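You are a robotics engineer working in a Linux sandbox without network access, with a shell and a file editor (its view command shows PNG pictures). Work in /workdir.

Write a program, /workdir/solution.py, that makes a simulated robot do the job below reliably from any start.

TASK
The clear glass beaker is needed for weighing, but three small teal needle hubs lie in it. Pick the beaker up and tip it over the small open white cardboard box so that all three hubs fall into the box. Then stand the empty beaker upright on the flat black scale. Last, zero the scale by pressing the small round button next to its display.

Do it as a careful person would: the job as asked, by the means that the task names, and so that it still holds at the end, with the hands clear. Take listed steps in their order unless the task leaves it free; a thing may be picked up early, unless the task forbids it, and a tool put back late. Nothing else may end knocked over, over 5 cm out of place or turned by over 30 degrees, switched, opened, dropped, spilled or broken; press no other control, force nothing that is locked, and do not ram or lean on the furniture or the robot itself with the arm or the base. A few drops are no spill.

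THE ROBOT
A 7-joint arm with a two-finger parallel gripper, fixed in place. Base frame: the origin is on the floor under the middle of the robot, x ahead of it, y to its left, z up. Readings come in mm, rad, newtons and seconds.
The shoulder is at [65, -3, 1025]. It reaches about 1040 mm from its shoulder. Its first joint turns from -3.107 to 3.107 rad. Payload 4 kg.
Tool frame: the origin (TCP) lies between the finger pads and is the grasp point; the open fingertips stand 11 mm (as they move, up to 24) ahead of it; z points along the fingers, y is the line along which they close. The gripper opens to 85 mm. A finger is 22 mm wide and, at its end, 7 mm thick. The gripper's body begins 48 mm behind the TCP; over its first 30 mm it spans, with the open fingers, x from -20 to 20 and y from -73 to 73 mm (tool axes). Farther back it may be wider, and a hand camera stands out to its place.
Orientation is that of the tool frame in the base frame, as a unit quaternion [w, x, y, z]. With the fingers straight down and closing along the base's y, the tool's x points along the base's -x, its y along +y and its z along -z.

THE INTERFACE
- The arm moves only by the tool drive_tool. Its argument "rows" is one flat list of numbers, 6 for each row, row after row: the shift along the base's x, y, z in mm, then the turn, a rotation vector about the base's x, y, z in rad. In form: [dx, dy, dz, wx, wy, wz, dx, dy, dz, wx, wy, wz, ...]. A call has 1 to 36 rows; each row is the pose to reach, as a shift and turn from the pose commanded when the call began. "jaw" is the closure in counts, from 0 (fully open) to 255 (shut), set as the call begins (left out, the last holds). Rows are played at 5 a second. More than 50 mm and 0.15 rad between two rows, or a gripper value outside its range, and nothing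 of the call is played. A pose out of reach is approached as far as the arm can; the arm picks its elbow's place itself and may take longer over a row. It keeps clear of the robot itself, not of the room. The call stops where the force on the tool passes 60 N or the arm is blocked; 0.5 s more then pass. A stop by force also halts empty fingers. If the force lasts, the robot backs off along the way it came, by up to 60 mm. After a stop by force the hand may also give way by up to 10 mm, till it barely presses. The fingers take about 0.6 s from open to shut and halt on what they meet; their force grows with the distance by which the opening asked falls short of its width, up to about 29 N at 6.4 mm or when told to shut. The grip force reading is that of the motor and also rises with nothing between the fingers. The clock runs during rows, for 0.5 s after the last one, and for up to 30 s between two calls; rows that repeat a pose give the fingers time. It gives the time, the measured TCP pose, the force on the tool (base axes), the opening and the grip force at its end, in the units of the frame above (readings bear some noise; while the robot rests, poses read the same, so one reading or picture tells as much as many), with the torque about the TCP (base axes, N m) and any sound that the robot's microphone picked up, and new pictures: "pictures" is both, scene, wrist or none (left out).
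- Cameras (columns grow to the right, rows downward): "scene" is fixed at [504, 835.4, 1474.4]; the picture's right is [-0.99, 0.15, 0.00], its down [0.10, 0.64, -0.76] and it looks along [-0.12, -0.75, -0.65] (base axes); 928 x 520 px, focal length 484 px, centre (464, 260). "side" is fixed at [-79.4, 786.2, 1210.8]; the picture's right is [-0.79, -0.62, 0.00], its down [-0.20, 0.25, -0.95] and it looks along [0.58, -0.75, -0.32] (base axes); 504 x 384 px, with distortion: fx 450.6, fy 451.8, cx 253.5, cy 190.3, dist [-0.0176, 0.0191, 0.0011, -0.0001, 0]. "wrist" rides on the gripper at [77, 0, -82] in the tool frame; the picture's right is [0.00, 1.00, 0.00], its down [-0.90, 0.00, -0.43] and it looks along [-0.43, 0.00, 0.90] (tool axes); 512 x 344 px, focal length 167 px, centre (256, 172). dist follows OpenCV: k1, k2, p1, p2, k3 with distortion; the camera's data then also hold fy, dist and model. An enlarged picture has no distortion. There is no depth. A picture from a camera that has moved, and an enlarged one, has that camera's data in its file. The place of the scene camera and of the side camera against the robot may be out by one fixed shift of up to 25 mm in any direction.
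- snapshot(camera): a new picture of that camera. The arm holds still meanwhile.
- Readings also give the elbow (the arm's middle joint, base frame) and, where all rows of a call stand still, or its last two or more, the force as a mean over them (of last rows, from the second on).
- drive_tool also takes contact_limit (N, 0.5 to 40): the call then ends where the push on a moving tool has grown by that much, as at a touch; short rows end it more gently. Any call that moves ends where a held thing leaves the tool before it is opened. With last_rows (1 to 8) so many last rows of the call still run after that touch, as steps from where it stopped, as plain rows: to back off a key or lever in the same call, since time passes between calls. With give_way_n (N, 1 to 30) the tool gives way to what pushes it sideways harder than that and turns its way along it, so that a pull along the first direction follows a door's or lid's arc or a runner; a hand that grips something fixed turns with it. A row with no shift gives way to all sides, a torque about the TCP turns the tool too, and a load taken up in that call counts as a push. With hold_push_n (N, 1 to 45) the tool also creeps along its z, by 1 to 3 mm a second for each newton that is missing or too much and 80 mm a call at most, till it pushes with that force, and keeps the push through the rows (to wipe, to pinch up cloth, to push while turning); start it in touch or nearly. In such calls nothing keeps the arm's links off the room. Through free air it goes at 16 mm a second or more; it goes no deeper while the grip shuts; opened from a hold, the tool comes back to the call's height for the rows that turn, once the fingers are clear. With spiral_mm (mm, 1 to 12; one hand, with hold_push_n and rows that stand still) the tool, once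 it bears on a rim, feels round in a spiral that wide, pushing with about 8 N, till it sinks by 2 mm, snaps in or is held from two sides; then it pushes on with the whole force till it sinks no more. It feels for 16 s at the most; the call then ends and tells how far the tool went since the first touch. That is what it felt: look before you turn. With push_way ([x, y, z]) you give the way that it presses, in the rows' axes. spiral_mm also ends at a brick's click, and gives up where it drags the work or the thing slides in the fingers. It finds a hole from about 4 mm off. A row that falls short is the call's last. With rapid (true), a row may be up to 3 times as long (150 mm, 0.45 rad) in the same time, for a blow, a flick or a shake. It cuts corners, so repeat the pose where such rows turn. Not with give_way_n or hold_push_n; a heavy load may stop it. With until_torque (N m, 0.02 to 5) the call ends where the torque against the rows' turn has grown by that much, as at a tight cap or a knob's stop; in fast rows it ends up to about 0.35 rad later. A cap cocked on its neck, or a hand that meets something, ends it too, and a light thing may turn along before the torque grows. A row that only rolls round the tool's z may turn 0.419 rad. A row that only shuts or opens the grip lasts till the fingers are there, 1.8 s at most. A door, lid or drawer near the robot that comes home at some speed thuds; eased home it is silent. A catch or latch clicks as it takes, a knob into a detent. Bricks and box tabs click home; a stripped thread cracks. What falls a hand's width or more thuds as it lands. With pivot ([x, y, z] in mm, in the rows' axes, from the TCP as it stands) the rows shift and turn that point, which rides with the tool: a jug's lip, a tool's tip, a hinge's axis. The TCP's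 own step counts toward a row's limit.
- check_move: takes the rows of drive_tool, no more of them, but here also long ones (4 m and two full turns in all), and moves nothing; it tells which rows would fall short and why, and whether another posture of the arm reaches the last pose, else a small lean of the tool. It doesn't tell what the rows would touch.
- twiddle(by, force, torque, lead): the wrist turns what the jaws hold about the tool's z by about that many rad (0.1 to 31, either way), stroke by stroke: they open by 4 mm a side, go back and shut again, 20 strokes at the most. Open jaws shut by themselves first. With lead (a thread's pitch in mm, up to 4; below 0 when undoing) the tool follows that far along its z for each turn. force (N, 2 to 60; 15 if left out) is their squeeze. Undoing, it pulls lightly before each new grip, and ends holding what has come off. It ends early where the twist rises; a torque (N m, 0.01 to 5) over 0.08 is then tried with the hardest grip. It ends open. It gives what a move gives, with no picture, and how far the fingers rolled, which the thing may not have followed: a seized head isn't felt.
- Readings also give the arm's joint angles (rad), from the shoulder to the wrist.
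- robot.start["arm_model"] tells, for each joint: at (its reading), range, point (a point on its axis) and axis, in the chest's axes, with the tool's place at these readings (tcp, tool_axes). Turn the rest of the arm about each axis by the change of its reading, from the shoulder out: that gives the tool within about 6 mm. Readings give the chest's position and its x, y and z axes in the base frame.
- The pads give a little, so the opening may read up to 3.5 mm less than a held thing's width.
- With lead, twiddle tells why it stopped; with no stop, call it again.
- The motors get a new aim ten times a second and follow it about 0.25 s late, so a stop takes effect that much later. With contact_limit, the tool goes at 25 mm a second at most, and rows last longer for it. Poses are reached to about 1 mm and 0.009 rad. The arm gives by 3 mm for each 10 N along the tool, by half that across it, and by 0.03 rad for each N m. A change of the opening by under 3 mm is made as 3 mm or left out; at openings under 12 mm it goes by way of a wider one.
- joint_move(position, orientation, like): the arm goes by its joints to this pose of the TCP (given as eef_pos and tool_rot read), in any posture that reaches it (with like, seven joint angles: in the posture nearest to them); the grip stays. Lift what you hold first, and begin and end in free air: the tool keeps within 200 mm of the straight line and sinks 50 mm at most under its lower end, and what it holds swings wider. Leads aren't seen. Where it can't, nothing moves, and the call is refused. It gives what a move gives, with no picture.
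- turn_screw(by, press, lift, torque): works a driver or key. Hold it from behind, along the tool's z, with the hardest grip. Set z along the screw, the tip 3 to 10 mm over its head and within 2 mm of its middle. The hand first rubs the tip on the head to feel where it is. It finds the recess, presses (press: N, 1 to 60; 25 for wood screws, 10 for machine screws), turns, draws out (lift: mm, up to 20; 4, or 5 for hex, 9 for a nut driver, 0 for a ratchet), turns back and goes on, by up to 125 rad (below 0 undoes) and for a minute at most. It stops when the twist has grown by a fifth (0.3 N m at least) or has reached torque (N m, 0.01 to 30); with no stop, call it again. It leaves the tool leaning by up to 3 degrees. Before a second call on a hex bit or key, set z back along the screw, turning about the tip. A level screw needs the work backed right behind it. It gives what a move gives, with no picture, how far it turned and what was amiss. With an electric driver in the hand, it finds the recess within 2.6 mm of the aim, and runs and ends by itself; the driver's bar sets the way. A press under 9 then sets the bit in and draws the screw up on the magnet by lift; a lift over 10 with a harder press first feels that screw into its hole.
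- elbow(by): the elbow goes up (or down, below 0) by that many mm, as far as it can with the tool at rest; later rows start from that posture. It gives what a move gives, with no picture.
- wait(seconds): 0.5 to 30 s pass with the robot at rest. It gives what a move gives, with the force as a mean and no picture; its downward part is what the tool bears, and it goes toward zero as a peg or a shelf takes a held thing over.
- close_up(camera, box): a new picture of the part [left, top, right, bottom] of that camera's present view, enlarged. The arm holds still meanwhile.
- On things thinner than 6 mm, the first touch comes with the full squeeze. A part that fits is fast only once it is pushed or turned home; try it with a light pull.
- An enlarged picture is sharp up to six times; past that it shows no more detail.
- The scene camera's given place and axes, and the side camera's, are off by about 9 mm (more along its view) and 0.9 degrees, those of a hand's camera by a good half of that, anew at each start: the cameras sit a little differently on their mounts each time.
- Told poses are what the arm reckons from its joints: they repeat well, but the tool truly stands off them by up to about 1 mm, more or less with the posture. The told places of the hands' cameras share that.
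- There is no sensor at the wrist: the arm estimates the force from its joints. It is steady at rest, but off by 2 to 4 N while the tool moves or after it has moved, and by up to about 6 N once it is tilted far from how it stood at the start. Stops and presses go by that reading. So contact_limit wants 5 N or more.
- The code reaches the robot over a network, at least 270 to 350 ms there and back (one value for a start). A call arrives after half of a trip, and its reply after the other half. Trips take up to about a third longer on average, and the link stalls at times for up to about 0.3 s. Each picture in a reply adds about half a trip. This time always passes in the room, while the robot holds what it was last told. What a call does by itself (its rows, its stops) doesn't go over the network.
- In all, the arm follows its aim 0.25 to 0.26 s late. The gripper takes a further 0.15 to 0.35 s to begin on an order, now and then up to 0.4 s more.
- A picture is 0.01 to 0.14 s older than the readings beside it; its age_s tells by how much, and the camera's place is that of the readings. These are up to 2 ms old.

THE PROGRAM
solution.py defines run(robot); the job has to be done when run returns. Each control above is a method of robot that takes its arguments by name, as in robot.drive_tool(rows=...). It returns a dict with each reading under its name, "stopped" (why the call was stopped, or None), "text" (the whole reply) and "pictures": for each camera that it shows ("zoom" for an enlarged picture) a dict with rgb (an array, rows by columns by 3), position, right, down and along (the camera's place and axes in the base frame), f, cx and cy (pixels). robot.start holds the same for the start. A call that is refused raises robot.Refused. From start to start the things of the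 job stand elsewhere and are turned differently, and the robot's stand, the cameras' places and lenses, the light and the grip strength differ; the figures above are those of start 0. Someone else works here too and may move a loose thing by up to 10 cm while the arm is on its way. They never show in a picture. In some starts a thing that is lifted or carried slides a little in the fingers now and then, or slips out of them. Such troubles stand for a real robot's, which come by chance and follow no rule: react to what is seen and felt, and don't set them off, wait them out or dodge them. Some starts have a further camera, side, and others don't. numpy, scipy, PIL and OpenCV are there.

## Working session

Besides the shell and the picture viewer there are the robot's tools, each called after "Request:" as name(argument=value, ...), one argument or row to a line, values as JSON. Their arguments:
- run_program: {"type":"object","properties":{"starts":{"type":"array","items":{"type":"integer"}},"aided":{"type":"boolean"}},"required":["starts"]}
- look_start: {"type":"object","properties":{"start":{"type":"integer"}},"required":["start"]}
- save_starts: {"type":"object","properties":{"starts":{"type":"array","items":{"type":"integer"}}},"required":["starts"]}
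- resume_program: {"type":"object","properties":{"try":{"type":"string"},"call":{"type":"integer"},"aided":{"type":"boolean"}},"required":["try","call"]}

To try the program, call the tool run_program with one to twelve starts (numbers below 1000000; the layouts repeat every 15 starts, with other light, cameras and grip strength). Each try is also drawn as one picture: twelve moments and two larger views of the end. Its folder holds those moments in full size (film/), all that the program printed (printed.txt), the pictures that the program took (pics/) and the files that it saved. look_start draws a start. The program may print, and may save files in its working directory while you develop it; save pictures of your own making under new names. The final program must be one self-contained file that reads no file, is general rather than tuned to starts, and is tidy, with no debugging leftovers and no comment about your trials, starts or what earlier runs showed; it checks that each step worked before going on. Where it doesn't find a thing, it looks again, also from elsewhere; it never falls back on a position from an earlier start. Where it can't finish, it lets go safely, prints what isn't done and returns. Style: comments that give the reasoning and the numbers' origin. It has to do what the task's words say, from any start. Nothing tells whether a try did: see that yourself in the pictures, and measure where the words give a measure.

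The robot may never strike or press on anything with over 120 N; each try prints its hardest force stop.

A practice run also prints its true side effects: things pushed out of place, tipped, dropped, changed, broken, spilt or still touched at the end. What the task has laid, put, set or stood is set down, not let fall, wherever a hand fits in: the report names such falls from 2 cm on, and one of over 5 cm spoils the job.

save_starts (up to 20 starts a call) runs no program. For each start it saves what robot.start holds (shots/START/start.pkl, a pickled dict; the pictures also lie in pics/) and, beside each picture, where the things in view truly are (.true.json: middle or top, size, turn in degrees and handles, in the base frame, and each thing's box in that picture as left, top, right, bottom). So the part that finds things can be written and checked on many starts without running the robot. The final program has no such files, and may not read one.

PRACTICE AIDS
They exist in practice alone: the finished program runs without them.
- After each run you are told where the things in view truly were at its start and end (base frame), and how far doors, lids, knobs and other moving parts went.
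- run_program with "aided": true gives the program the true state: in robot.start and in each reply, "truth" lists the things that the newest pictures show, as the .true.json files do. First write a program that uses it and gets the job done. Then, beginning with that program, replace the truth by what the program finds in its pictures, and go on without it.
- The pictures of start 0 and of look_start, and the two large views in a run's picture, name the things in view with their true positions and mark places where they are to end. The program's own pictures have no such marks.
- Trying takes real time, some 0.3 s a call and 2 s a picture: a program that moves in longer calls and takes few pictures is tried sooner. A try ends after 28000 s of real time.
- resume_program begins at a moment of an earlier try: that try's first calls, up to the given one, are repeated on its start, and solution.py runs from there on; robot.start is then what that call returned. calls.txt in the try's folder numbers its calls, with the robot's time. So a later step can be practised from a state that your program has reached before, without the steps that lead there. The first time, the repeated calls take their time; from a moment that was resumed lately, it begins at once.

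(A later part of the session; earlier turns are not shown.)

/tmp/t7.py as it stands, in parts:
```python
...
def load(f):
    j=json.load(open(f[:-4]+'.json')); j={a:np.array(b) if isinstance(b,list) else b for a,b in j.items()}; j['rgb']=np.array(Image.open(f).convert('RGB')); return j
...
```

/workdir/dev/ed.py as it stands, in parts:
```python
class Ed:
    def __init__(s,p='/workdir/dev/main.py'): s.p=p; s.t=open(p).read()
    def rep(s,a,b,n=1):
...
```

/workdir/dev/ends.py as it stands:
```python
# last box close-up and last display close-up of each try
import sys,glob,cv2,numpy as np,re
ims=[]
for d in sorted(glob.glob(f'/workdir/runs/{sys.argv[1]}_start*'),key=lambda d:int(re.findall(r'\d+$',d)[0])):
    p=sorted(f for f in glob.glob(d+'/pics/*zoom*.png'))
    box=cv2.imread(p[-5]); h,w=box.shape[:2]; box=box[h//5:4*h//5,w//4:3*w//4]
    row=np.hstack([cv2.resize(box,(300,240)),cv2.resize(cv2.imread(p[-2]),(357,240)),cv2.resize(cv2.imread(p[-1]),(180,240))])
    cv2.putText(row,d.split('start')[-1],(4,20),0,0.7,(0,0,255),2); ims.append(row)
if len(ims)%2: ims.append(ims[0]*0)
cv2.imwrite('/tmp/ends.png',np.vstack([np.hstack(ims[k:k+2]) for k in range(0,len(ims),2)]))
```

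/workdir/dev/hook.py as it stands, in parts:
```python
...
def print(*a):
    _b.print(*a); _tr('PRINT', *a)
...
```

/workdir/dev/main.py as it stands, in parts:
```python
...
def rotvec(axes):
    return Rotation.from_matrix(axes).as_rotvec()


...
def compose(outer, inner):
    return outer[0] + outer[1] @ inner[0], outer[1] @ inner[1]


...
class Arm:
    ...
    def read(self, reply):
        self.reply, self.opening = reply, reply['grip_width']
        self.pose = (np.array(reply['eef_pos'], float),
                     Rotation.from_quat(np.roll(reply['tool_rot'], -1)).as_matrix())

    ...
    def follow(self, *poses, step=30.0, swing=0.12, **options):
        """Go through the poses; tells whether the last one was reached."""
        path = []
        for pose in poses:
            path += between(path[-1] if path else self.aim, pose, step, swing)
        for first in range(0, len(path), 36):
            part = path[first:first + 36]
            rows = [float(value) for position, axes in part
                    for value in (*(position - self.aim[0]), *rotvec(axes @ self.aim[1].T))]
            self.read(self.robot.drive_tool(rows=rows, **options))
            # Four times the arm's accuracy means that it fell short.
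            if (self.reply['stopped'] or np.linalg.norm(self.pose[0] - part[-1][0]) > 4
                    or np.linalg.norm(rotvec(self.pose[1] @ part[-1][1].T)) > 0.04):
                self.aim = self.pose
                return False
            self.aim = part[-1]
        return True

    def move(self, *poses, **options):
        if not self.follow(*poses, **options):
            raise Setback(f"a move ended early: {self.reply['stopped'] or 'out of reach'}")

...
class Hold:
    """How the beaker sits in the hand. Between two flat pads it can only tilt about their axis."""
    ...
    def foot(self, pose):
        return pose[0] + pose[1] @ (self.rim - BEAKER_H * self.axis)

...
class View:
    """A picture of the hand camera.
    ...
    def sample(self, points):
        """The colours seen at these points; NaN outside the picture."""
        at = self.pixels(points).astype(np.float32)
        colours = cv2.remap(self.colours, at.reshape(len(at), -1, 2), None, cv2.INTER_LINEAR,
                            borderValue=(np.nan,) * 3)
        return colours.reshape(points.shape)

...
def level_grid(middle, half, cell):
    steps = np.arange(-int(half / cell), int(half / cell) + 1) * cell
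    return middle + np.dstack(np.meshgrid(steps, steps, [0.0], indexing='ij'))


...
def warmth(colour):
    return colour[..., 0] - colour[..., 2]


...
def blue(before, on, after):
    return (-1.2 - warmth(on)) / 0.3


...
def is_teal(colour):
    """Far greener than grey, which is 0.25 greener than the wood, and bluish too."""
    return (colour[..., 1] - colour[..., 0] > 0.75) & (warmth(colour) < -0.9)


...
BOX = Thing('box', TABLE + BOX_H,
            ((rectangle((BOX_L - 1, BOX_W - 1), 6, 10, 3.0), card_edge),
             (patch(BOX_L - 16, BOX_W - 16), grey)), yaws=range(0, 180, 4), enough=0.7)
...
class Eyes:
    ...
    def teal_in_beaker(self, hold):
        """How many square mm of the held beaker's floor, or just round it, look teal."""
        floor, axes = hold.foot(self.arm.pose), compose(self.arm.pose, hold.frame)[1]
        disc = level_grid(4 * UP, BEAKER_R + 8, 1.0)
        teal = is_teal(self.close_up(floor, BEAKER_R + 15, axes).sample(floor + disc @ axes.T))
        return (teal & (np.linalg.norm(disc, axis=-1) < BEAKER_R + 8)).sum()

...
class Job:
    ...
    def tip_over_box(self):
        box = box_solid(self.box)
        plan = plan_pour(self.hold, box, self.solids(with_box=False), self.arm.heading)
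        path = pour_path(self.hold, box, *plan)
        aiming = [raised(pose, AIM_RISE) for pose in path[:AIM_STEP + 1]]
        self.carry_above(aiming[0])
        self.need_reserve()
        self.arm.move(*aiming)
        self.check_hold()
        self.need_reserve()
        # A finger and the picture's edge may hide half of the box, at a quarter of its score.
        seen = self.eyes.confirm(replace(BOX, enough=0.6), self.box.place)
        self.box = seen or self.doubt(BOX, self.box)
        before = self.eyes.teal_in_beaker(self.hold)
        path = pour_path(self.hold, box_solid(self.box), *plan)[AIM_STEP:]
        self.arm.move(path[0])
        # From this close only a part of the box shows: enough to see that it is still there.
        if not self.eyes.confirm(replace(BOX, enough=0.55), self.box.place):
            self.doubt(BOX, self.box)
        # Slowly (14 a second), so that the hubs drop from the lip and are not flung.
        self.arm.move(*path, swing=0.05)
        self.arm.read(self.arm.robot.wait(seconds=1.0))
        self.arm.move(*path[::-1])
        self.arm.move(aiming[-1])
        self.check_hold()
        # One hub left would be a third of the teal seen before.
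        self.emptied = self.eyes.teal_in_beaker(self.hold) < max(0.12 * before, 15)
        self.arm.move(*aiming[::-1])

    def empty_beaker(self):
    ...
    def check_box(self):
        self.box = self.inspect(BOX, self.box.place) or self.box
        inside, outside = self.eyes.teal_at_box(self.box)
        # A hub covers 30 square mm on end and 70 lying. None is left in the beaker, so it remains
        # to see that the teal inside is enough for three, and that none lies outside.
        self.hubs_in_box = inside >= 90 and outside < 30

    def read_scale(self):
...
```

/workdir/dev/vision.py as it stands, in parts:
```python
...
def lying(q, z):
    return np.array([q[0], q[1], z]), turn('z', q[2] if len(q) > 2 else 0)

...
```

```bash
cd /workdir && cat > /tmp/t9.py <<'E'
import sys,pickle,glob,numpy as np,re
sys.path.insert(0,'/workdir/dev')
import main as M
def old(c): return (c[...,1]-c[...,0]>0.75)&(M.warmth(c)<-0.9)
def new(c):
    g=c[...,1]-c[...,0]; w=M.warmth(c)
    return (g>0.45)&(w<-0.45)&(c[...,2]-c[...,1]<0.6*g)
for d in sorted(glob.glob('/workdir/runs/0*_start*')):
    try: L=pickle.load(open(d+'/log.pkl','rb'))
    except Exception: continue
    out=[]
    for e in L:
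        tag=e.get('tag','')
        pic=e.get('pic')
        if 'teal_in_beaker' in tag and e.get('hold') and 'rim' in e['hold']:
            hold=M.Hold(**e['hold']); pose=e['pose']
            floor,axes=hold.foot(pose),M.compose(pose,hold.frame)[1]
            cam=np.array(pic['position'])
            v=M.View(pic,e['width'],e['offset'],e['wood'],max(0.6,0.4*pic['f']/np.linalg.norm(floor-cam)))
            disc=M.level_grid(4*M.UP,M.BEAKER_R+8,1.0); c=v.sample(floor+disc@axes.T); m=np.linalg.norm(disc,axis=-1)<M.BEAKER_R+8
            out.append(('beaker',int((old(c)&m).sum()),int((new(c)&m).sum())))
        if 'teal_at_box' in tag:
            t=[t for t in e['truth'] or [] if t['name']=='needle box']
            if not t: continue
            place=np.append(np.array(t[0]['centre'][:2],float),M.BOX.top)
            cam=np.array(pic['position'])
            v=M.View(pic,e['width'],e['offset'],e['wood'],max(0.6,0.4*pic['f']/np.linalg.norm(place-M.BOX_H*M.UP-cam)))
            area=M.level_grid(np.append(place[:2],M.TABLE+3),130,1.0); c=v.sample(area)
            rays=area-v.position; mouth=v.position+rays*(M.BOX.top-v.position[2])/rays[...,2:]
            ins=np.linalg.norm(mouth[...,:2]-place[:2],axis=-1)<68
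            out.append(('box',[(int((f(c)&ins).sum()),int((f(c)&~ins).sum())) for f in (old,new)]))
    if out: print(d.split('/')[-1],out)
E
python3 /tmp/t9.py
```

```text
008_start1 [('beaker', 219, 265), ('beaker', 0, 0), ('box', [(257, 0), (393, 0)])]
008_start14 [('beaker', 120, 247), ('beaker', 0, 0), ('box', [(286, 0), (400, 0)])]
009_start1 [('beaker', 211, 266), ('beaker', 0, 0), ('box', [(211, 0), (384, 0)])]
009_start11 [('beaker', 204, 249), ('beaker', 0, 0), ('box', [(187, 0), (307, 0)])]
009_start15 [('beaker', 44, 169), ('beaker', 0, 0), ('box', [(278, 0), (398, 0)])]
009_start20 [('beaker', 198, 257), ('beaker', 0, 0), ('box', [(241, 0), (323, 0)])]
009_start4 [('beaker', 256, 308), ('beaker', 0, 0), ('box', [(302, 0), (416, 0)])]
009_start9 [('beaker', 158, 194), ('beaker', 0, 0), ('box', [(199, 0), (365, 0)])]
010_start21 [('beaker', 238, 276), ('beaker', 0, 0), ('box', [(178, 0), (317, 0)])]
010_start22 [('beaker', 108, 217), ('beaker', 0, 0), ('box', [(256, 0), (376, 0)])]
010_start23 [('beaker', 105, 154), ('beaker', 0, 0), ('box', [(184, 0), (302, 0)])]
010_start25 [('beaker', 58, 101), ('beaker', 0, 0), ('box', [(228, 0), (348, 0)])]
010_start4 [('beaker', 286, 339), ('beaker', 0, 0), ('box', [(262, 0), (406, 0)])]
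010_start9 [('beaker', 156, 201), ('beaker', 0, 0), ('box', [(159, 0), (302, 0)])]
011_start13 [('beaker', 144, 178), ('beaker', 0, 0), ('box', [(263, 0), (382, 0)])]
011_start2 [('beaker', 131, 168), ('beaker', 0, 0), ('box', [(204, 0), (303, 0)])]
011_start7 [('beaker', 236, 300), ('beaker', 0, 0), ('box', [(212, 0), (354, 0)])]
012_start12 [('beaker', 281, 322), ('beaker', 0, 0), ('box', [(195, 0), (300, 0)])]
012_start3 [('beaker', 38, 114), ('beaker', 0, 0), ('box', [(243, 0), (385, 0)])]
013_start10 [('beaker', 196, 243), ('beaker', 0, 0), ('box', [(216, 0), (332, 0)]), ('box', [(221, 0), (338, 0)])]
013_start5 [('beaker', 123, 222), ('beaker', 0, 0), ('box', [(292, 0), (390, 0)]), ('box', [(295, 0), (395, 0)])]
013_start6 [('beaker', 237, 288), ('beaker', 0, 0), ('box', [(255, 0), (366, 0)]), ('box', [(254, 0), (362, 0)])]
019_start105 [('beaker', 66, 197), ('beaker', 0, 0), ('box', [(245, 0), (364, 0)])]
019_start11 [('beaker', 130, 191), ('beaker', 0, 0), ('box', [(256, 0), (379, 0)])]
019_start14 [('beaker', 62, 225), ('beaker', 0, 0), ('box', [(190, 0), (314, 0)])]
019_start214 [('beaker', 273, 315), ('beaker', 0, 0), ('box', [(273, 0), (394, 0)])]
019_start305 [('beaker', 267, 306), ('beaker', 0, 0), ('box', [(158, 0), (287, 0)])]
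020_start12 [('beaker', 140, 231), ('beaker', 0, 0), ('box', [(317, 0), (410, 0)])]
020_start3 [('beaker', 0, 88), ('beaker', 0, 0), ('box', [(220, 0), (346, 0)])]
020_start8 [('beaker', 234, 281), ('beaker', 0, 0), ('box', [(130, 0), (255, 0)])]
```

```bash
cd /workdir && cp dev/main.py dev/main_v4.py && python3 - <<'E'
s=open('dev/main.py').read()
def rep(a,b):
    global s
    assert s.count(a)==1,a
    s=s.replace(a,b)
rep('''    """Far greener than grey, which is 0.25 greener than the wood, and bluish too."""
    return (colour[..., 1] - colour[..., 0] > 0.75) & (warmth(colour) < -0.9)
''','''    """Greener than grey (0.25) and cooler than the wood, even paled by the glass, but not blue."""
    green, blue_over_green = colour[..., 1] - colour[..., 0], colour[..., 2] - colour[..., 1]
    return (green > 0.45) & (warmth(colour) < -0.45) & (blue_over_green < 0.6 * green)
''')
rep('''        # One hub left would be a third of the teal seen before.
        self.emptied = self.eyes.teal_in_beaker(self.hold) < max(0.12 * before, 15)
        self.arm.move(*aiming[::-1])
''','''        tipped = self.eyes.teal_in_beaker(self.hold)
        self.arm.move(*aiming[::-1])
        # A hub shows both tipped and upright, unlike something teal behind the glass. One that is
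        # left would be a third of the teal seen before.
        left = min(tipped, self.eyes.teal_in_beaker(self.hold))
        self.emptied = left < max(0.12 * before, 15)
''')
rep('''        # A hub covers 30 square mm on end and 70 lying. None is left in the beaker, so it remains
        # to see that the teal inside is enough for three, and that none lies outside.
        self.hubs_in_box = inside >= 90 and outside < 30
''','''        # With its blurred edge a hub covers 50 square mm on end and 130 lying. None is left in the
        # beaker, so it remains to see enough teal inside for three, and none outside.
        self.hubs_in_box = inside >= 150 and outside < 50
''')
rep("replace(BOX, enough=0.55)","replace(BOX, enough=0.5)")
open('dev/main.py','w').write(s)
E
awk 'length>100{print FILENAME": "FNR": "length}' dev/main.py; cp dev/main.py solution.py; python3 -m py_compile solution.py && python3 -m pyflakes solution.py 2>&1 | head; grep -n "open(\|pickle\|truth" solution.py
```

```text
python3.13: No module named pyflakes
```

Request:
run_program(
  starts=[405,406,407,408,409,410,411,412],
)

```text
start 405: the program ran to its end; ended at 189 s after 79 calls; force stops 0; side effects: none; picture: runs/021_start405/film.png
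truly, at the start (base frame, mm): lab beaker middle [414.0, -79.0, 797.0], turned -170.0 degrees; needle box middle [636.0, -83.0, 779.0], turned -76.0 degrees; kitchen scale pan top [465.0, 428.0, 768.0], turned 0.0 degrees; kitchen scale tare button middle [520.0, 324.0, 769.0], slid to -0.0 (shut 0.0, open 2.0); alcohol bottle cap middle [550.0, 250.0, 893.0], turned 10.0 degrees; alcohol bottle middle [550.0, 250.0, 824.0], turned 10.0 degrees
truly, at the end (base frame, mm): lab beaker middle [465.0, 433.0, 815.0], turned -81.0 degrees; needle box middle [636.0, -83.0, 779.0], turned -76.0 degrees; kitchen scale pan top [465.0, 428.0, 768.0], turned 0.0 degrees; kitchen scale tare button middle [520.0, 324.0, 769.0], slid to -0.0 (shut 0.0, open 2.0); alcohol bottle cap middle [550.0, 250.0, 893.0], turned 10.0 degrees; alcohol bottle middle [550.0, 250.0, 824.0], turned 10.0 degrees; kitchen scale middle [465.0, 410.0, 759.0], turned 0.0 degrees; sharps bin flap middle [686.0, 328.0, 898.0], turned to 150.0 degrees (shut 0.0, open 150.0); sharps bin middle [700.0, 290.0, 817.0], turned 20.0 degrees
truly, parts that move: kitchen scale tare button slides from 0 (shut) to 2 (open) mm: -0 at the start, -0 to 1.4 on the way, -0 at the end; sharps bin flap turns from 0 (shut) to 150 (open) degrees: 150 at the start, 150 to 150 on the way, 150 at the end
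Done: empty the beaker
Done: get all three hubs into the box
Done: stand the beaker on the scale
Done: zero the scale

start 406: the program ran to its end; ended at 185 s after 79 calls; force stops 0; side effects: none; picture: runs/021_start406/film.png
truly, at the start (base frame, mm): lab beaker middle [412.0, 48.0, 797.0], turned -7.0 degrees; needle box middle [622.0, -101.0, 779.0], turned 100.0 degrees; kitchen scale pan top [465.0, 428.0, 768.0], turned 0.0 degrees; kitchen scale tare button middle [520.0, 324.0, 769.0], slid to -0.0 (shut 0.0, open 2.0); alcohol bottle cap middle [550.0, 250.0, 893.0], turned 10.0 degrees; alcohol bottle middle [550.0, 250.0, 824.0], turned 10.0 degrees
truly, at the end (base frame, mm): lab beaker middle [464.0, 428.0, 815.0], turned 61.0 degrees; needle box middle [622.0, -101.0, 779.0], turned 100.0 degrees; kitchen scale pan top [465.0, 428.0, 768.0], turned 0.0 degrees; kitchen scale tare button middle [520.0, 324.0, 769.0], slid to -0.0 (shut 0.0, open 2.0); alcohol bottle cap middle [550.0, 250.0, 893.0], turned 10.0 degrees; alcohol bottle middle [550.0, 250.0, 824.0], turned 10.0 degrees; kitchen scale middle [465.0, 410.0, 759.0], turned 0.0 degrees; sharps bin flap middle [686.0, 328.0, 898.0], turned to 150.0 degrees (shut 0.0, open 150.0); sharps bin middle [700.0, 290.0, 817.0], turned 20.0 degrees
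truly, parts that move: kitchen scale tare button slides from 0 (shut) to 2 (open) mm: -0 at the start, -0 to 0.8 on the way, -0 at the end; sharps bin flap turns from 0 (shut) to 150 (open) degrees: 150 at the start, 150 to 150 on the way, 150 at the end
Done: empty the beaker
Done: get all three hubs into the box
Done: stand the beaker on the scale
Done: zero the scale

start 407: the program ran to its end; ended at 185 s after 79 calls; force stops 0; side effects: none; picture: runs/021_start407/film.png
truly, at the start (base frame, mm): lab beaker middle [534.0, -81.0, 797.0], turned -120.0 degrees; needle box middle [789.0, -5.0, 779.0], turned -85.0 degrees; kitchen scale pan top [515.0, 428.0, 768.0], turned 0.0 degrees; kitchen scale tare button middle [570.0, 324.0, 769.0], slid to -0.0 (shut 0.0, open 2.0)
truly, at the end (base frame, mm): lab beaker middle [518.0, 429.0, 815.0], turned -48.0 degrees; needle box middle [789.0, -5.0, 779.0], turned -85.0 degrees; kitchen scale pan top [515.0, 428.0, 768.0], turned 0.0 degrees; kitchen scale tare button middle [570.0, 324.0, 769.0], slid to -0.0 (shut 0.0, open 2.0); alcohol bottle cap middle [600.0, 250.0, 893.0], turned 10.0 degrees; alcohol bottle middle [600.0, 250.0, 824.0], turned 10.0 degrees; kitchen scale middle [515.0, 410.0, 759.0], turned 0.0 degrees; sharps bin flap middle [736.0, 328.0, 898.0], turned to 150.0 degrees (shut 0.0, open 150.0); sharps bin middle [750.0, 290.0, 817.0], turned 20.0 degrees
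truly, parts that move: kitchen scale tare button slides from 0 (shut) to 2 (open) mm: -0 at the start, -0 to 0.9 on the way, -0 at the end; sharps bin flap turns from 0 (shut) to 150 (open) degrees: 150 at the start, 150 to 150 on the way, 150 at the end
Done: empty the beaker
Done: get all three hubs into the box
Done: stand the beaker on the scale
Done: zero the scale

start 408: the program ran to its end; ended at 181 s after 79 calls; force stops 0; side effects: none; picture: runs/021_start408/film.png
truly, at the start (base frame, mm): lab beaker middle [577.0, -69.0, 797.0], turned -69.0 degrees; needle box middle [547.0, 64.0, 779.0], turned -120.0 degrees; kitchen scale pan top [465.0, 428.0, 768.0], turned 0.0 degrees; kitchen scale tare button middle [520.0, 324.0, 769.0], slid to -0.0 (shut 0.0, open 2.0)
truly, at the end (base frame, mm): lab beaker middle [466.0, 434.0, 815.0], turned -99.0 degrees; needle box middle [547.0, 64.0, 779.0], turned -120.0 degrees; kitchen scale pan top [465.0, 428.0, 768.0], turned 0.0 degrees; kitchen scale tare button middle [520.0, 324.0, 769.0], slid to -0.0 (shut 0.0, open 2.0); alcohol bottle cap middle [550.0, 250.0, 893.0], turned 10.0 degrees; alcohol bottle middle [550.0, 250.0, 824.0], turned 10.0 degrees; kitchen scale middle [465.0, 410.0, 759.0], turned 0.0 degrees; sharps bin flap middle [686.0, 328.0, 898.0], turned to 150.0 degrees (shut 0.0, open 150.0); sharps bin middle [700.0, 290.0, 817.0], turned 20.0 degrees
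truly, parts that move: kitchen scale tare button slides from 0 (shut) to 2 (open) mm: -0 at the start, -0 to 1.4 on the way, -0 at the end; sharps bin flap turns from 0 (shut) to 150 (open) degrees: 150 at the start, 150 to 150 on the way, 150 at the end
Done: empty the beaker
Done: get all three hubs into the box
Done: stand the beaker on the scale
Done: zero the scale

start 409: the program ran to its end; ended at 310 s after 124 calls; force stops 0; side effects: none; picture: runs/021_start409/film.png
truly, at the start (base frame, mm): lab beaker middle [413.0, 3.0, 797.0], turned 76.0 degrees; needle box middle [733.0, -52.0, 779.0], turned -86.0 degrees; kitchen scale pan top [415.0, 428.0, 768.0], turned 0.0 degrees; kitchen scale tare button middle [470.0, 324.0, 769.0], slid to -0.0 (shut 0.0, open 2.0); alcohol bottle cap middle [500.0, 250.0, 893.0], turned 10.0 degrees; alcohol bottle middle [500.0, 250.0, 824.0], turned 10.0 degrees; sharps bin flap middle [636.0, 328.0, 898.0], turned to 150.0 degrees (shut 0.0, open 150.0); sharps bin middle [650.0, 290.0, 817.0], turned 20.0 degrees; kitchen scale middle [415.0, 410.0, 759.0], turned 0.0 degrees
truly, at the end (base frame, mm): lab beaker middle [418.0, 430.0, 815.0], turned 151.0 degrees; needle box middle [733.0, -52.0, 779.0], turned -86.0 degrees; kitchen scale pan top [415.0, 428.0, 768.0], turned 0.0 degrees; kitchen scale tare button middle [470.0, 324.0, 769.0], slid to -0.0 (shut 0.0, open 2.0); alcohol bottle cap middle [500.0, 250.0, 893.0], turned 10.0 degrees; alcohol bottle middle [500.0, 250.0, 824.0], turned 10.0 degrees; kitchen scale middle [415.0, 410.0, 759.0], turned 0.0 degrees; sharps bin flap middle [636.0, 328.0, 898.0], turned to 150.0 degrees (shut 0.0, open 150.0);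 sharps bin middle [650.0, 290.0, 817.0], turned 20.0 degrees
truly, parts that move: kitchen scale tare button slides from 0 (shut) to 2 (open) mm: -0 at the start, -0 to 2 on the way, -0 at the end; sharps bin flap turns from 0 (shut) to 150 (open) degrees: 150 at the start, 150 to 150 on the way, 150 at the end
Setback: a move ended early: out of reach.
Done: empty the beaker
Done: get all three hubs into the box
Done: stand the beaker on the scale
Done: zero the scale

start 410: the program ran to its end; ended at 187 s after 79 calls; force stops 0; side effects: none; picture: runs/021_start410/film.png
truly, at the start (base frame, mm): lab beaker middle [600.0, 65.0, 797.0], turned 86.0 degrees; needle box middle [723.0, 42.0, 779.0], turned 41.0 degrees; kitchen scale pan top [515.0, 428.0, 768.0], turned 0.0 degrees; kitchen scale tare button middle [570.0, 324.0, 769.0], slid to -0.0 (shut 0.0, open 2.0); alcohol bottle cap middle [600.0, 250.0, 893.0], turned 10.0 degrees; alcohol bottle middle [600.0, 250.0, 824.0], turned 10.0 degrees
truly, at the end (base frame, mm): lab beaker middle [521.0, 426.0, 815.0], turned 134.0 degrees; needle box middle [723.0, 42.0, 779.0], turned 41.0 degrees; kitchen scale pan top [515.0, 428.0, 768.0], turned 0.0 degrees; kitchen scale tare button middle [570.0, 324.0, 769.0], slid to -0.0 (shut 0.0, open 2.0); alcohol bottle cap middle [600.0, 250.0, 893.0], turned 10.0 degrees; alcohol bottle middle [600.0, 250.0, 824.0], turned 10.0 degrees; kitchen scale middle [515.0, 410.0, 759.0], turned 0.0 degrees; sharps bin flap middle [736.0, 328.0, 898.0], turned to 150.0 degrees (shut 0.0, open 150.0); sharps bin middle [750.0, 290.0, 817.0], turned 20.0 degrees
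truly, parts that move: kitchen scale tare button slides from 0 (shut) to 2 (open) mm: -0 at the start, -0 to 1.1 on the way, -0 at the end; sharps bin flap turns from 0 (shut) to 150 (open) degrees: 150 at the start, 150 to 150 on the way, 150 at the end
Done: empty the beaker
Done: get all three hubs into the box
Done: stand the beaker on the scale
Done: zero the scale

start 411: the program ran to its end; ended at 190 s after 79 calls; force stops 0; side effects: none; picture: runs/021_start411/film.png
truly, at the start (base frame, mm): lab beaker middle [498.0, -2.0, 797.0], turned 29.0 degrees; needle box middle [831.0, -11.0, 779.0], turned 151.0 degrees; kitchen scale pan top [465.0, 478.0, 768.0], turned 0.0 degrees; kitchen scale tare button middle [520.0, 374.0, 769.0], slid to -0.0 (shut 0.0, open 2.0); alcohol bottle cap middle [550.0, 300.0, 893.0], turned 10.0 degrees
truly, at the end (base frame, mm): lab beaker middle [465.0, 479.0, 815.0], turned 98.0 degrees; needle box middle [831.0, -11.0, 779.0], turned 151.0 degrees; kitchen scale pan top [465.0, 478.0, 768.0], turned 0.0 degrees; kitchen scale tare button middle [520.0, 374.0, 769.0], slid to -0.0 (shut 0.0, open 2.0); alcohol bottle cap middle [550.0, 300.0, 893.0], turned 10.0 degrees; alcohol bottle middle [550.0, 300.0, 824.0], turned 10.0 degrees; kitchen scale middle [465.0, 460.0, 759.0], turned 0.0 degrees; sharps bin flap middle [686.0, 378.0, 898.0], turned to 150.0 degrees (shut 0.0, open 150.0); sharps bin middle [700.0, 340.0, 817.0], turned 20.0 degrees
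truly, parts that move: kitchen scale tare button slides from 0 (shut) to 2 (open) mm: -0 at the start, -0 to 0.8 on the way, -0 at the end; sharps bin flap turns from 0 (shut) to 150 (open) degrees: 150 at the start, 150 to 150 on the way, 150 at the end
Done: empty the beaker
Done: get all three hubs into the box
Done: stand the beaker on the scale
Done: zero the scale

start 412: the program ran to its end; ended at 185 s after 79 calls; force stops 0; side effects: none; picture: runs/021_start412/film.png
truly, at the start (base frame, mm): lab beaker middle [485.0, -144.0, 797.0], turned 151.0 degrees; needle box middle [665.0, -63.0, 779.0], turned 162.0 degrees; kitchen scale pan top [465.0, 378.0, 768.0], turned 0.0 degrees; kitchen scale tare button middle [520.0, 274.0, 769.0], slid to -0.0 (shut 0.0, open 2.0); alcohol bottle cap middle [550.0, 200.0, 893.0], turned 10.0 degrees; kitchen scale middle [465.0, 360.0, 759.0], turned 0.0 degrees; alcohol bottle middle [550.0, 200.0, 824.0], turned 10.0 degrees
truly, at the end (base frame, mm): lab beaker middle [471.0, 380.0, 815.0], turned -132.0 degrees; needle box middle [665.0, -63.0, 779.0], turned 163.0 degrees; kitchen scale pan top [465.0, 378.0, 768.0], turned 0.0 degrees; kitchen scale tare button middle [520.0, 274.0, 769.0], slid to -0.0 (shut 0.0, open 2.0); alcohol bottle cap middle [550.0, 200.0, 893.0], turned 10.0 degrees; alcohol bottle middle [550.0, 200.0, 824.0], turned 10.0 degrees; kitchen scale middle [465.0, 360.0, 759.0], turned 0.0 degrees; sharps bin flap middle [686.0, 278.0, 898.0], turned to 150.0 degrees (shut 0.0, open 150.0); sharps bin middle [700.0, 240.0, 817.0], turned 20.0 degrees
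truly, parts that move: kitchen scale tare button slides from 0 (shut) to 2 (open) mm: -0 at the start, -0 to 0.9 on the way, -0 at the end; sharps bin flap turns from 0 (shut) to 150 (open) degrees: 150 at the start, 150 to 150 on the way, 150 at the end
Done: empty the beaker
Done: get all three hubs into the box
Done: stand the beaker on the scale
Done: zero the scale
```

```bash
cd /workdir && python3 dev/ends.py 021; cut -c1-210 runs/021_start409/calls.txt | sed -n 20,75p; ls runs/021_start409
```

```text
20 68.4 s close_up
21 74.6 s joint_move
22 79.6 s drive_tool
23 81.2 s drive_tool
24 81.6 s close_up
25 83.3 s drive_tool
26 83.6 s close_up
27 86.7 s drive_tool
28 87.1 s close_up
29 89.7 s drive_tool
30 90.1 s close_up
31 92.0 s drive_tool
32 92.3 s close_up
33 96.0 s drive_tool
34 96.3 s close_up
35 101.7 s drive_tool
36 102.0 s close_up
37 105.8 s drive_tool
38 106.1 s close_up
39 107.0 s close_up
40 107.7 s close_up
41 110.1 s drive_tool
42 110.4 s close_up
43 118.8 s drive_tool
44 121.1 s drive_tool
45 122.9 s wait
46 128.1 s drive_tool
47 129.6 s drive_tool
48 129.9 s close_up
49 130.7 s close_up
50 134.1 s drive_tool
51 134.5 s close_up
52 136.2 s drive_tool
53 136.6 s close_up
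54 142.8 s drive_tool
55 143.1 s close_up
56 145.7 s drive_tool
57 146.1 s close_up
58 146.9 s close_up
59 148.2 s drive_tool
60 152.0 s drive_tool
61 154.5 s drive_tool
62 156.7 s drive_tool
63 157.1 s close_up
64 159.6 s drive_tool
65 163.0 s drive_tool
66 169.4 s joint_move
67 169.7 s close_up
68 170.3 s close_up
69 173.4 s drive_tool
70 176.4 s joint_move
71 176.8 s close_up
72 177.6 s close_up
73 180.4 s joint_move
74 182.9 s drive_tool
75 185.9 s drive_tool
calls.txt
film
film.png
pics
printed.txt
solution.py
```

View /tmp/ends.png

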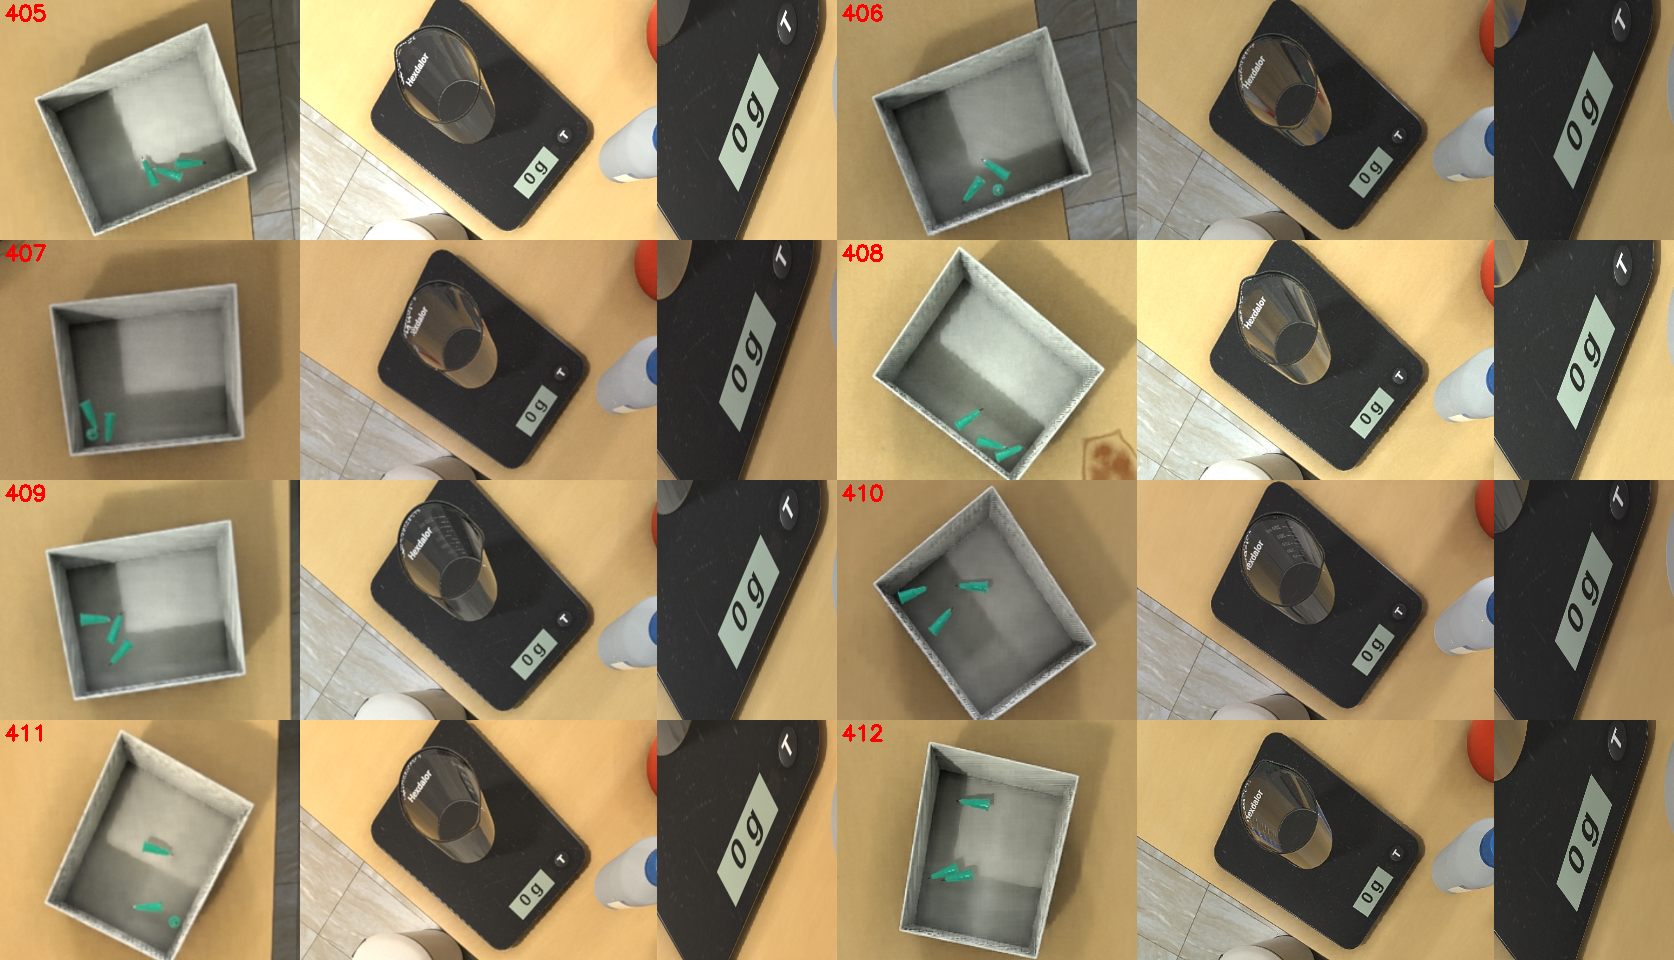

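View /workdir/runs/021_start409/film.png

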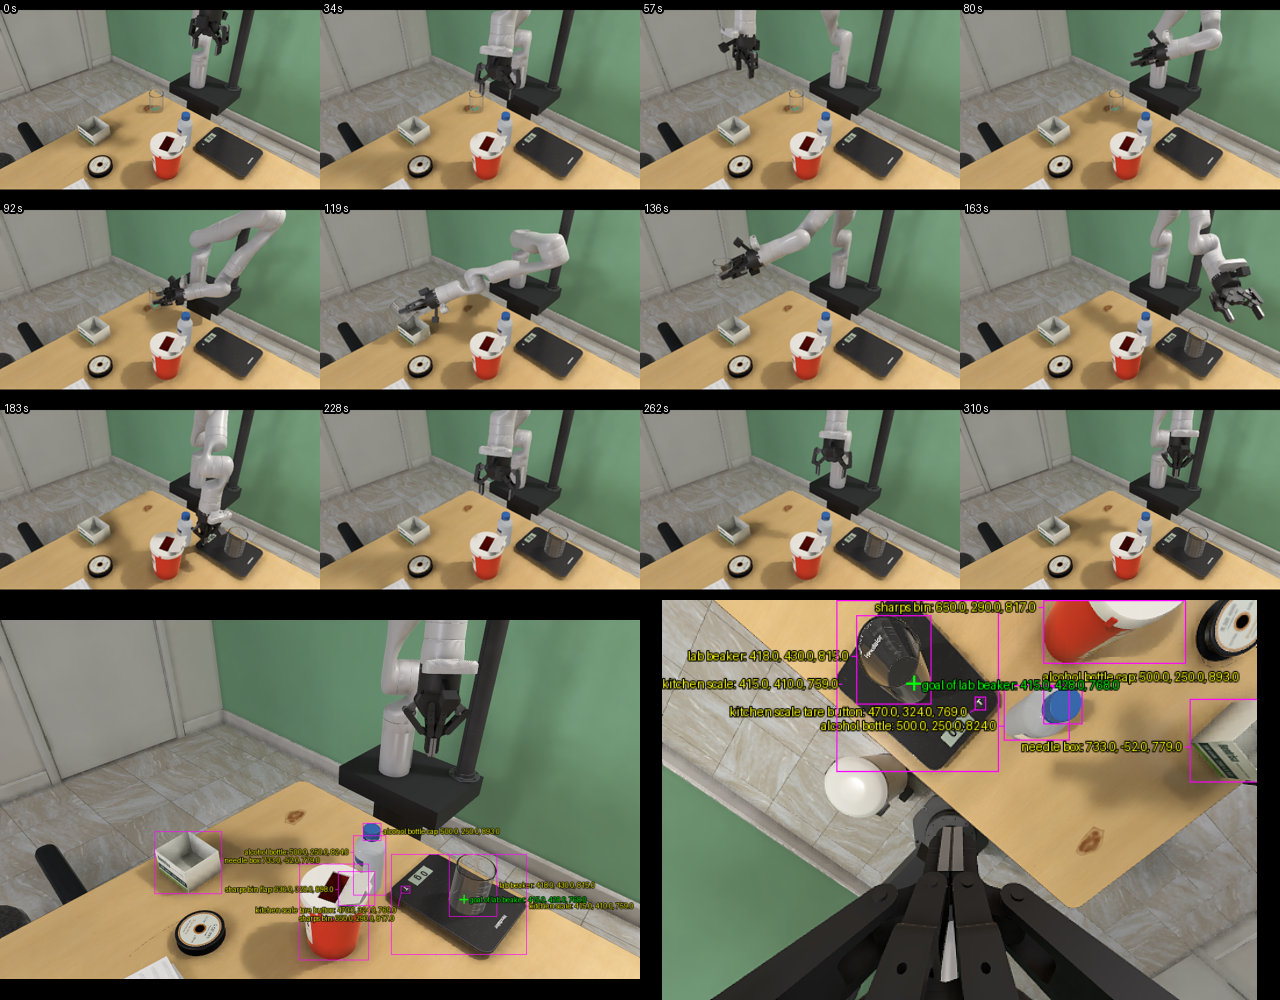

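```bash
cd /workdir && sed -n 72,84p runs/021_start409/calls.txt; tail -12 runs/021_start409/calls.txt; cp solution.py dev/main_v5.py; cat > solution.py <<'E'
import numpy as np
def run(robot):
    s=robot.start
    print('AT', s['eef_pos'], s['wrist_force'])
    rows=[]
    n=int(np.ceil(15.8/1.5))
    for k in range(1,n+1): rows+=[0,0,-15.8*k/n,0,0,0]
    r=robot.drive_tool(rows=rows,contact_limit=6)
    print(r['stopped']); print(r['text'][:700])
    r=robot.drive_tool(rows=[0,0,30,0,0,0,0,0,60,0,0,0])
    print(r['eef_pos'],r['stopped'])
E
```

```text
72 177.6 s close_up
73 180.4 s joint_move
74 182.9 s drive_tool
75 185.9 s drive_tool
76 189.1 s drive_tool
77 191.9 s drive_tool
78 193.0 s drive_tool
79 195.1 s drive_tool
80 201.6 s joint_move
81 202.0 s close_up
82 202.5 s close_up
83 207.9 s joint_move
84 208.3 s close_up
113 287.2 s close_up
114 290.2 s drive_tool
115 294.0 s joint_move
116 294.4 s close_up
117 295.2 s close_up
118 298.1 s joint_move
119 300.6 s drive_tool
120 303.6 s drive_tool
121 306.2 s drive_tool
122 308.8 s joint_move
123 309.1 s close_up
124 309.9 s close_up
```

Request:
resume_program(
  try="021_start409",
  call=74,
)

```text
start 409: the program ran to its end; ended at 187 s after 2 calls; force stops 0; side effects: none; picture: runs/022_start409/film.png
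truly, at the start (base frame, mm): lab beaker middle [413.0, 3.0, 797.0], turned 76.0 degrees; needle box middle [733.0, -52.0, 779.0], turned -86.0 degrees; kitchen scale pan top [415.0, 428.0, 768.0], turned 0.0 degrees; kitchen scale tare button middle [470.0, 324.0, 769.0], slid to -0.0 (shut 0.0, open 2.0); alcohol bottle cap middle [500.0, 250.0, 893.0], turned 10.0 degrees; alcohol bottle middle [500.0, 250.0, 824.0], turned 10.0 degrees; sharps bin flap middle [636.0, 328.0, 898.0], turned to 150.0 degrees (shut 0.0, open 150.0); sharps bin middle [650.0, 290.0, 817.0], turned 20.0 degrees; kitchen scale middle [415.0, 410.0, 759.0], turned 0.0 degrees
truly, at the end (base frame, mm): lab beaker middle [418.0, 430.0, 815.0], turned 151.0 degrees; needle box middle [733.0, -52.0, 779.0], turned -86.0 degrees; kitchen scale pan top [415.0, 428.0, 768.0], turned 0.0 degrees; kitchen scale tare button middle [470.0, 324.0, 769.0], slid to -0.0 (shut 0.0, open 2.0); alcohol bottle middle [500.0, 250.0, 824.0], turned 10.0 degrees; alcohol bottle cap middle [500.0, 250.0, 893.0], turned 10.0 degrees; kitchen scale middle [415.0, 410.0, 759.0], turned 0.0 degrees; sharps bin flap middle [636.0, 328.0, 898.0], turned to 150.0 degrees (shut 0.0, open 150.0); sharps bin middle [650.0, 290.0, 817.0], turned 20.0 degrees; fishing line spool middle [815.0, 112.0, 760.0], turned 30.0 degrees
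truly, parts that move: kitchen scale tare button slides from 0 (shut) to 2 (open) mm: -0 at the start, -0 to 2 on the way, -0 at the end; sharps bin flap turns from 0 (shut) to 150 (open) degrees: 150 at the start, 150 to 150 on the way, 150 at the end
AT [468.1, 324.8, 803.5] [-1.0, 0.1, 3.1]
None
time: 185.9
eef_pos: [467.8, 325.0, 791.9]
tool_rot: [0.0, 0.827, 0.562, 0.001]
wrist_force: [-1.2, -0.5, 7.4]
wrist_torque: [-0.1, -0.05, 0.08]
grip_width: 0.0
finger_force: 21.0
joint angles: [0.658, 0.785, -0.021, 1.566, 0.023, 0.787, 0.506]
elbow: [299.0, 178.1, 1322.0]
joints allow a turn about the tool's z of: [4.363, -3.316]
chest position: [-0.2, -0.1, 1024.8]
chest axes: [[1.0, 0.0, 0.0002], [0.0, 1.0, 0.0001], [-0.0002, -0.0001, 1.0]]
heard: click
[467.5, 324.4, 847.4] None
```

```bash
cd /workdir && cat > solution.py <<'E'
def run(robot):
    rows=[]
    for k in range(1,21): rows+=[0,0,40*k,0,0,0]
    r=robot.drive_tool(rows=rows)
    print(r['eef_pos'], r['stopped'])
    r=robot.drive_tool(rows=[0,0,-30,0,0,0,0,0,-60,0,0,0])
    print(r['eef_pos'],r['stopped'])
E
```

```text
(no output)
```

Request:
resume_program(
  try="021_start409",
  call=1,
)

```text
start 409: the program ran to its end; ended at 5 s after 2 calls; force stops 0; side effects: none; picture: runs/023_start409/film.png
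truly, at the start (base frame, mm): lab beaker middle [413.0, 3.0, 797.0], turned 76.0 degrees; needle box middle [733.0, -52.0, 779.0], turned -86.0 degrees; kitchen scale pan top [415.0, 428.0, 768.0], turned 0.0 degrees; kitchen scale tare button middle [470.0, 324.0, 769.0], slid to -0.0 (shut 0.0, open 2.0); alcohol bottle cap middle [500.0, 250.0, 893.0], turned 10.0 degrees; alcohol bottle middle [500.0, 250.0, 824.0], turned 10.0 degrees; sharps bin flap middle [636.0, 328.0, 898.0], turned to 150.0 degrees (shut 0.0, open 150.0); sharps bin middle [650.0, 290.0, 817.0], turned 20.0 degrees; kitchen scale middle [415.0, 410.0, 759.0], turned 0.0 degrees
truly, at the end (base frame, mm): lab beaker middle [413.0, 3.0, 797.0], turned 76.0 degrees; needle box middle [733.0, -52.0, 779.0], turned -86.0 degrees; kitchen scale pan top [415.0, 428.0, 768.0], turned 0.0 degrees; kitchen scale tare button middle [470.0, 324.0, 769.0], slid to -0.0 (shut 0.0, open 2.0); alcohol bottle cap middle [500.0, 250.0, 893.0], turned 10.0 degrees; sharps bin flap middle [636.0, 328.0, 898.0], turned to 150.0 degrees (shut 0.0, open 150.0); alcohol bottle middle [500.0, 250.0, 824.0], turned 10.0 degrees
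truly, parts that move: kitchen scale tare button slides from 0 (shut) to 2 (open) mm: -0 at the start, -0 to -0 on the way, -0 at the end; sharps bin flap turns from 0 (shut) to 150 (open) degrees: 150 at the start, 150 to 150 on the way, 150 at the end
[393.3, 236.4, 1261.3] None
[393.4, 235.8, 1201.5] None
```

```bash
cd /workdir && python3 - <<'E'
s=open('dev/main.py').read()
a='''            # Four times the arm's accuracy means that it fell short.
            if (self.reply['stopped'] or np.linalg.norm(self.pose[0] - part[-1][0]) > 4
                    or np.linalg.norm(rotvec(self.pose[1] @ part[-1][1].T)) > 0.04):
'''
b='''            # Four times the arm's accuracy means that it fell short, unless it gives under a push.
            astray = (np.linalg.norm(self.pose[0] - part[-1][0]) > 4
                      or np.linalg.norm(rotvec(self.pose[1] @ part[-1][1].T)) > 0.04)
            if self.reply['stopped'] or (astray and 'contact_limit' not in options):
'''
assert s.count(a)==1
open('dev/main.py','w').write(s.replace(a,b))
E
awk 'length>100{print FILENAME": "FNR": "length}' dev/main.py; cp dev/main.py solution.py; python3 -m py_compile solution.py
```

```text
(no output)
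```

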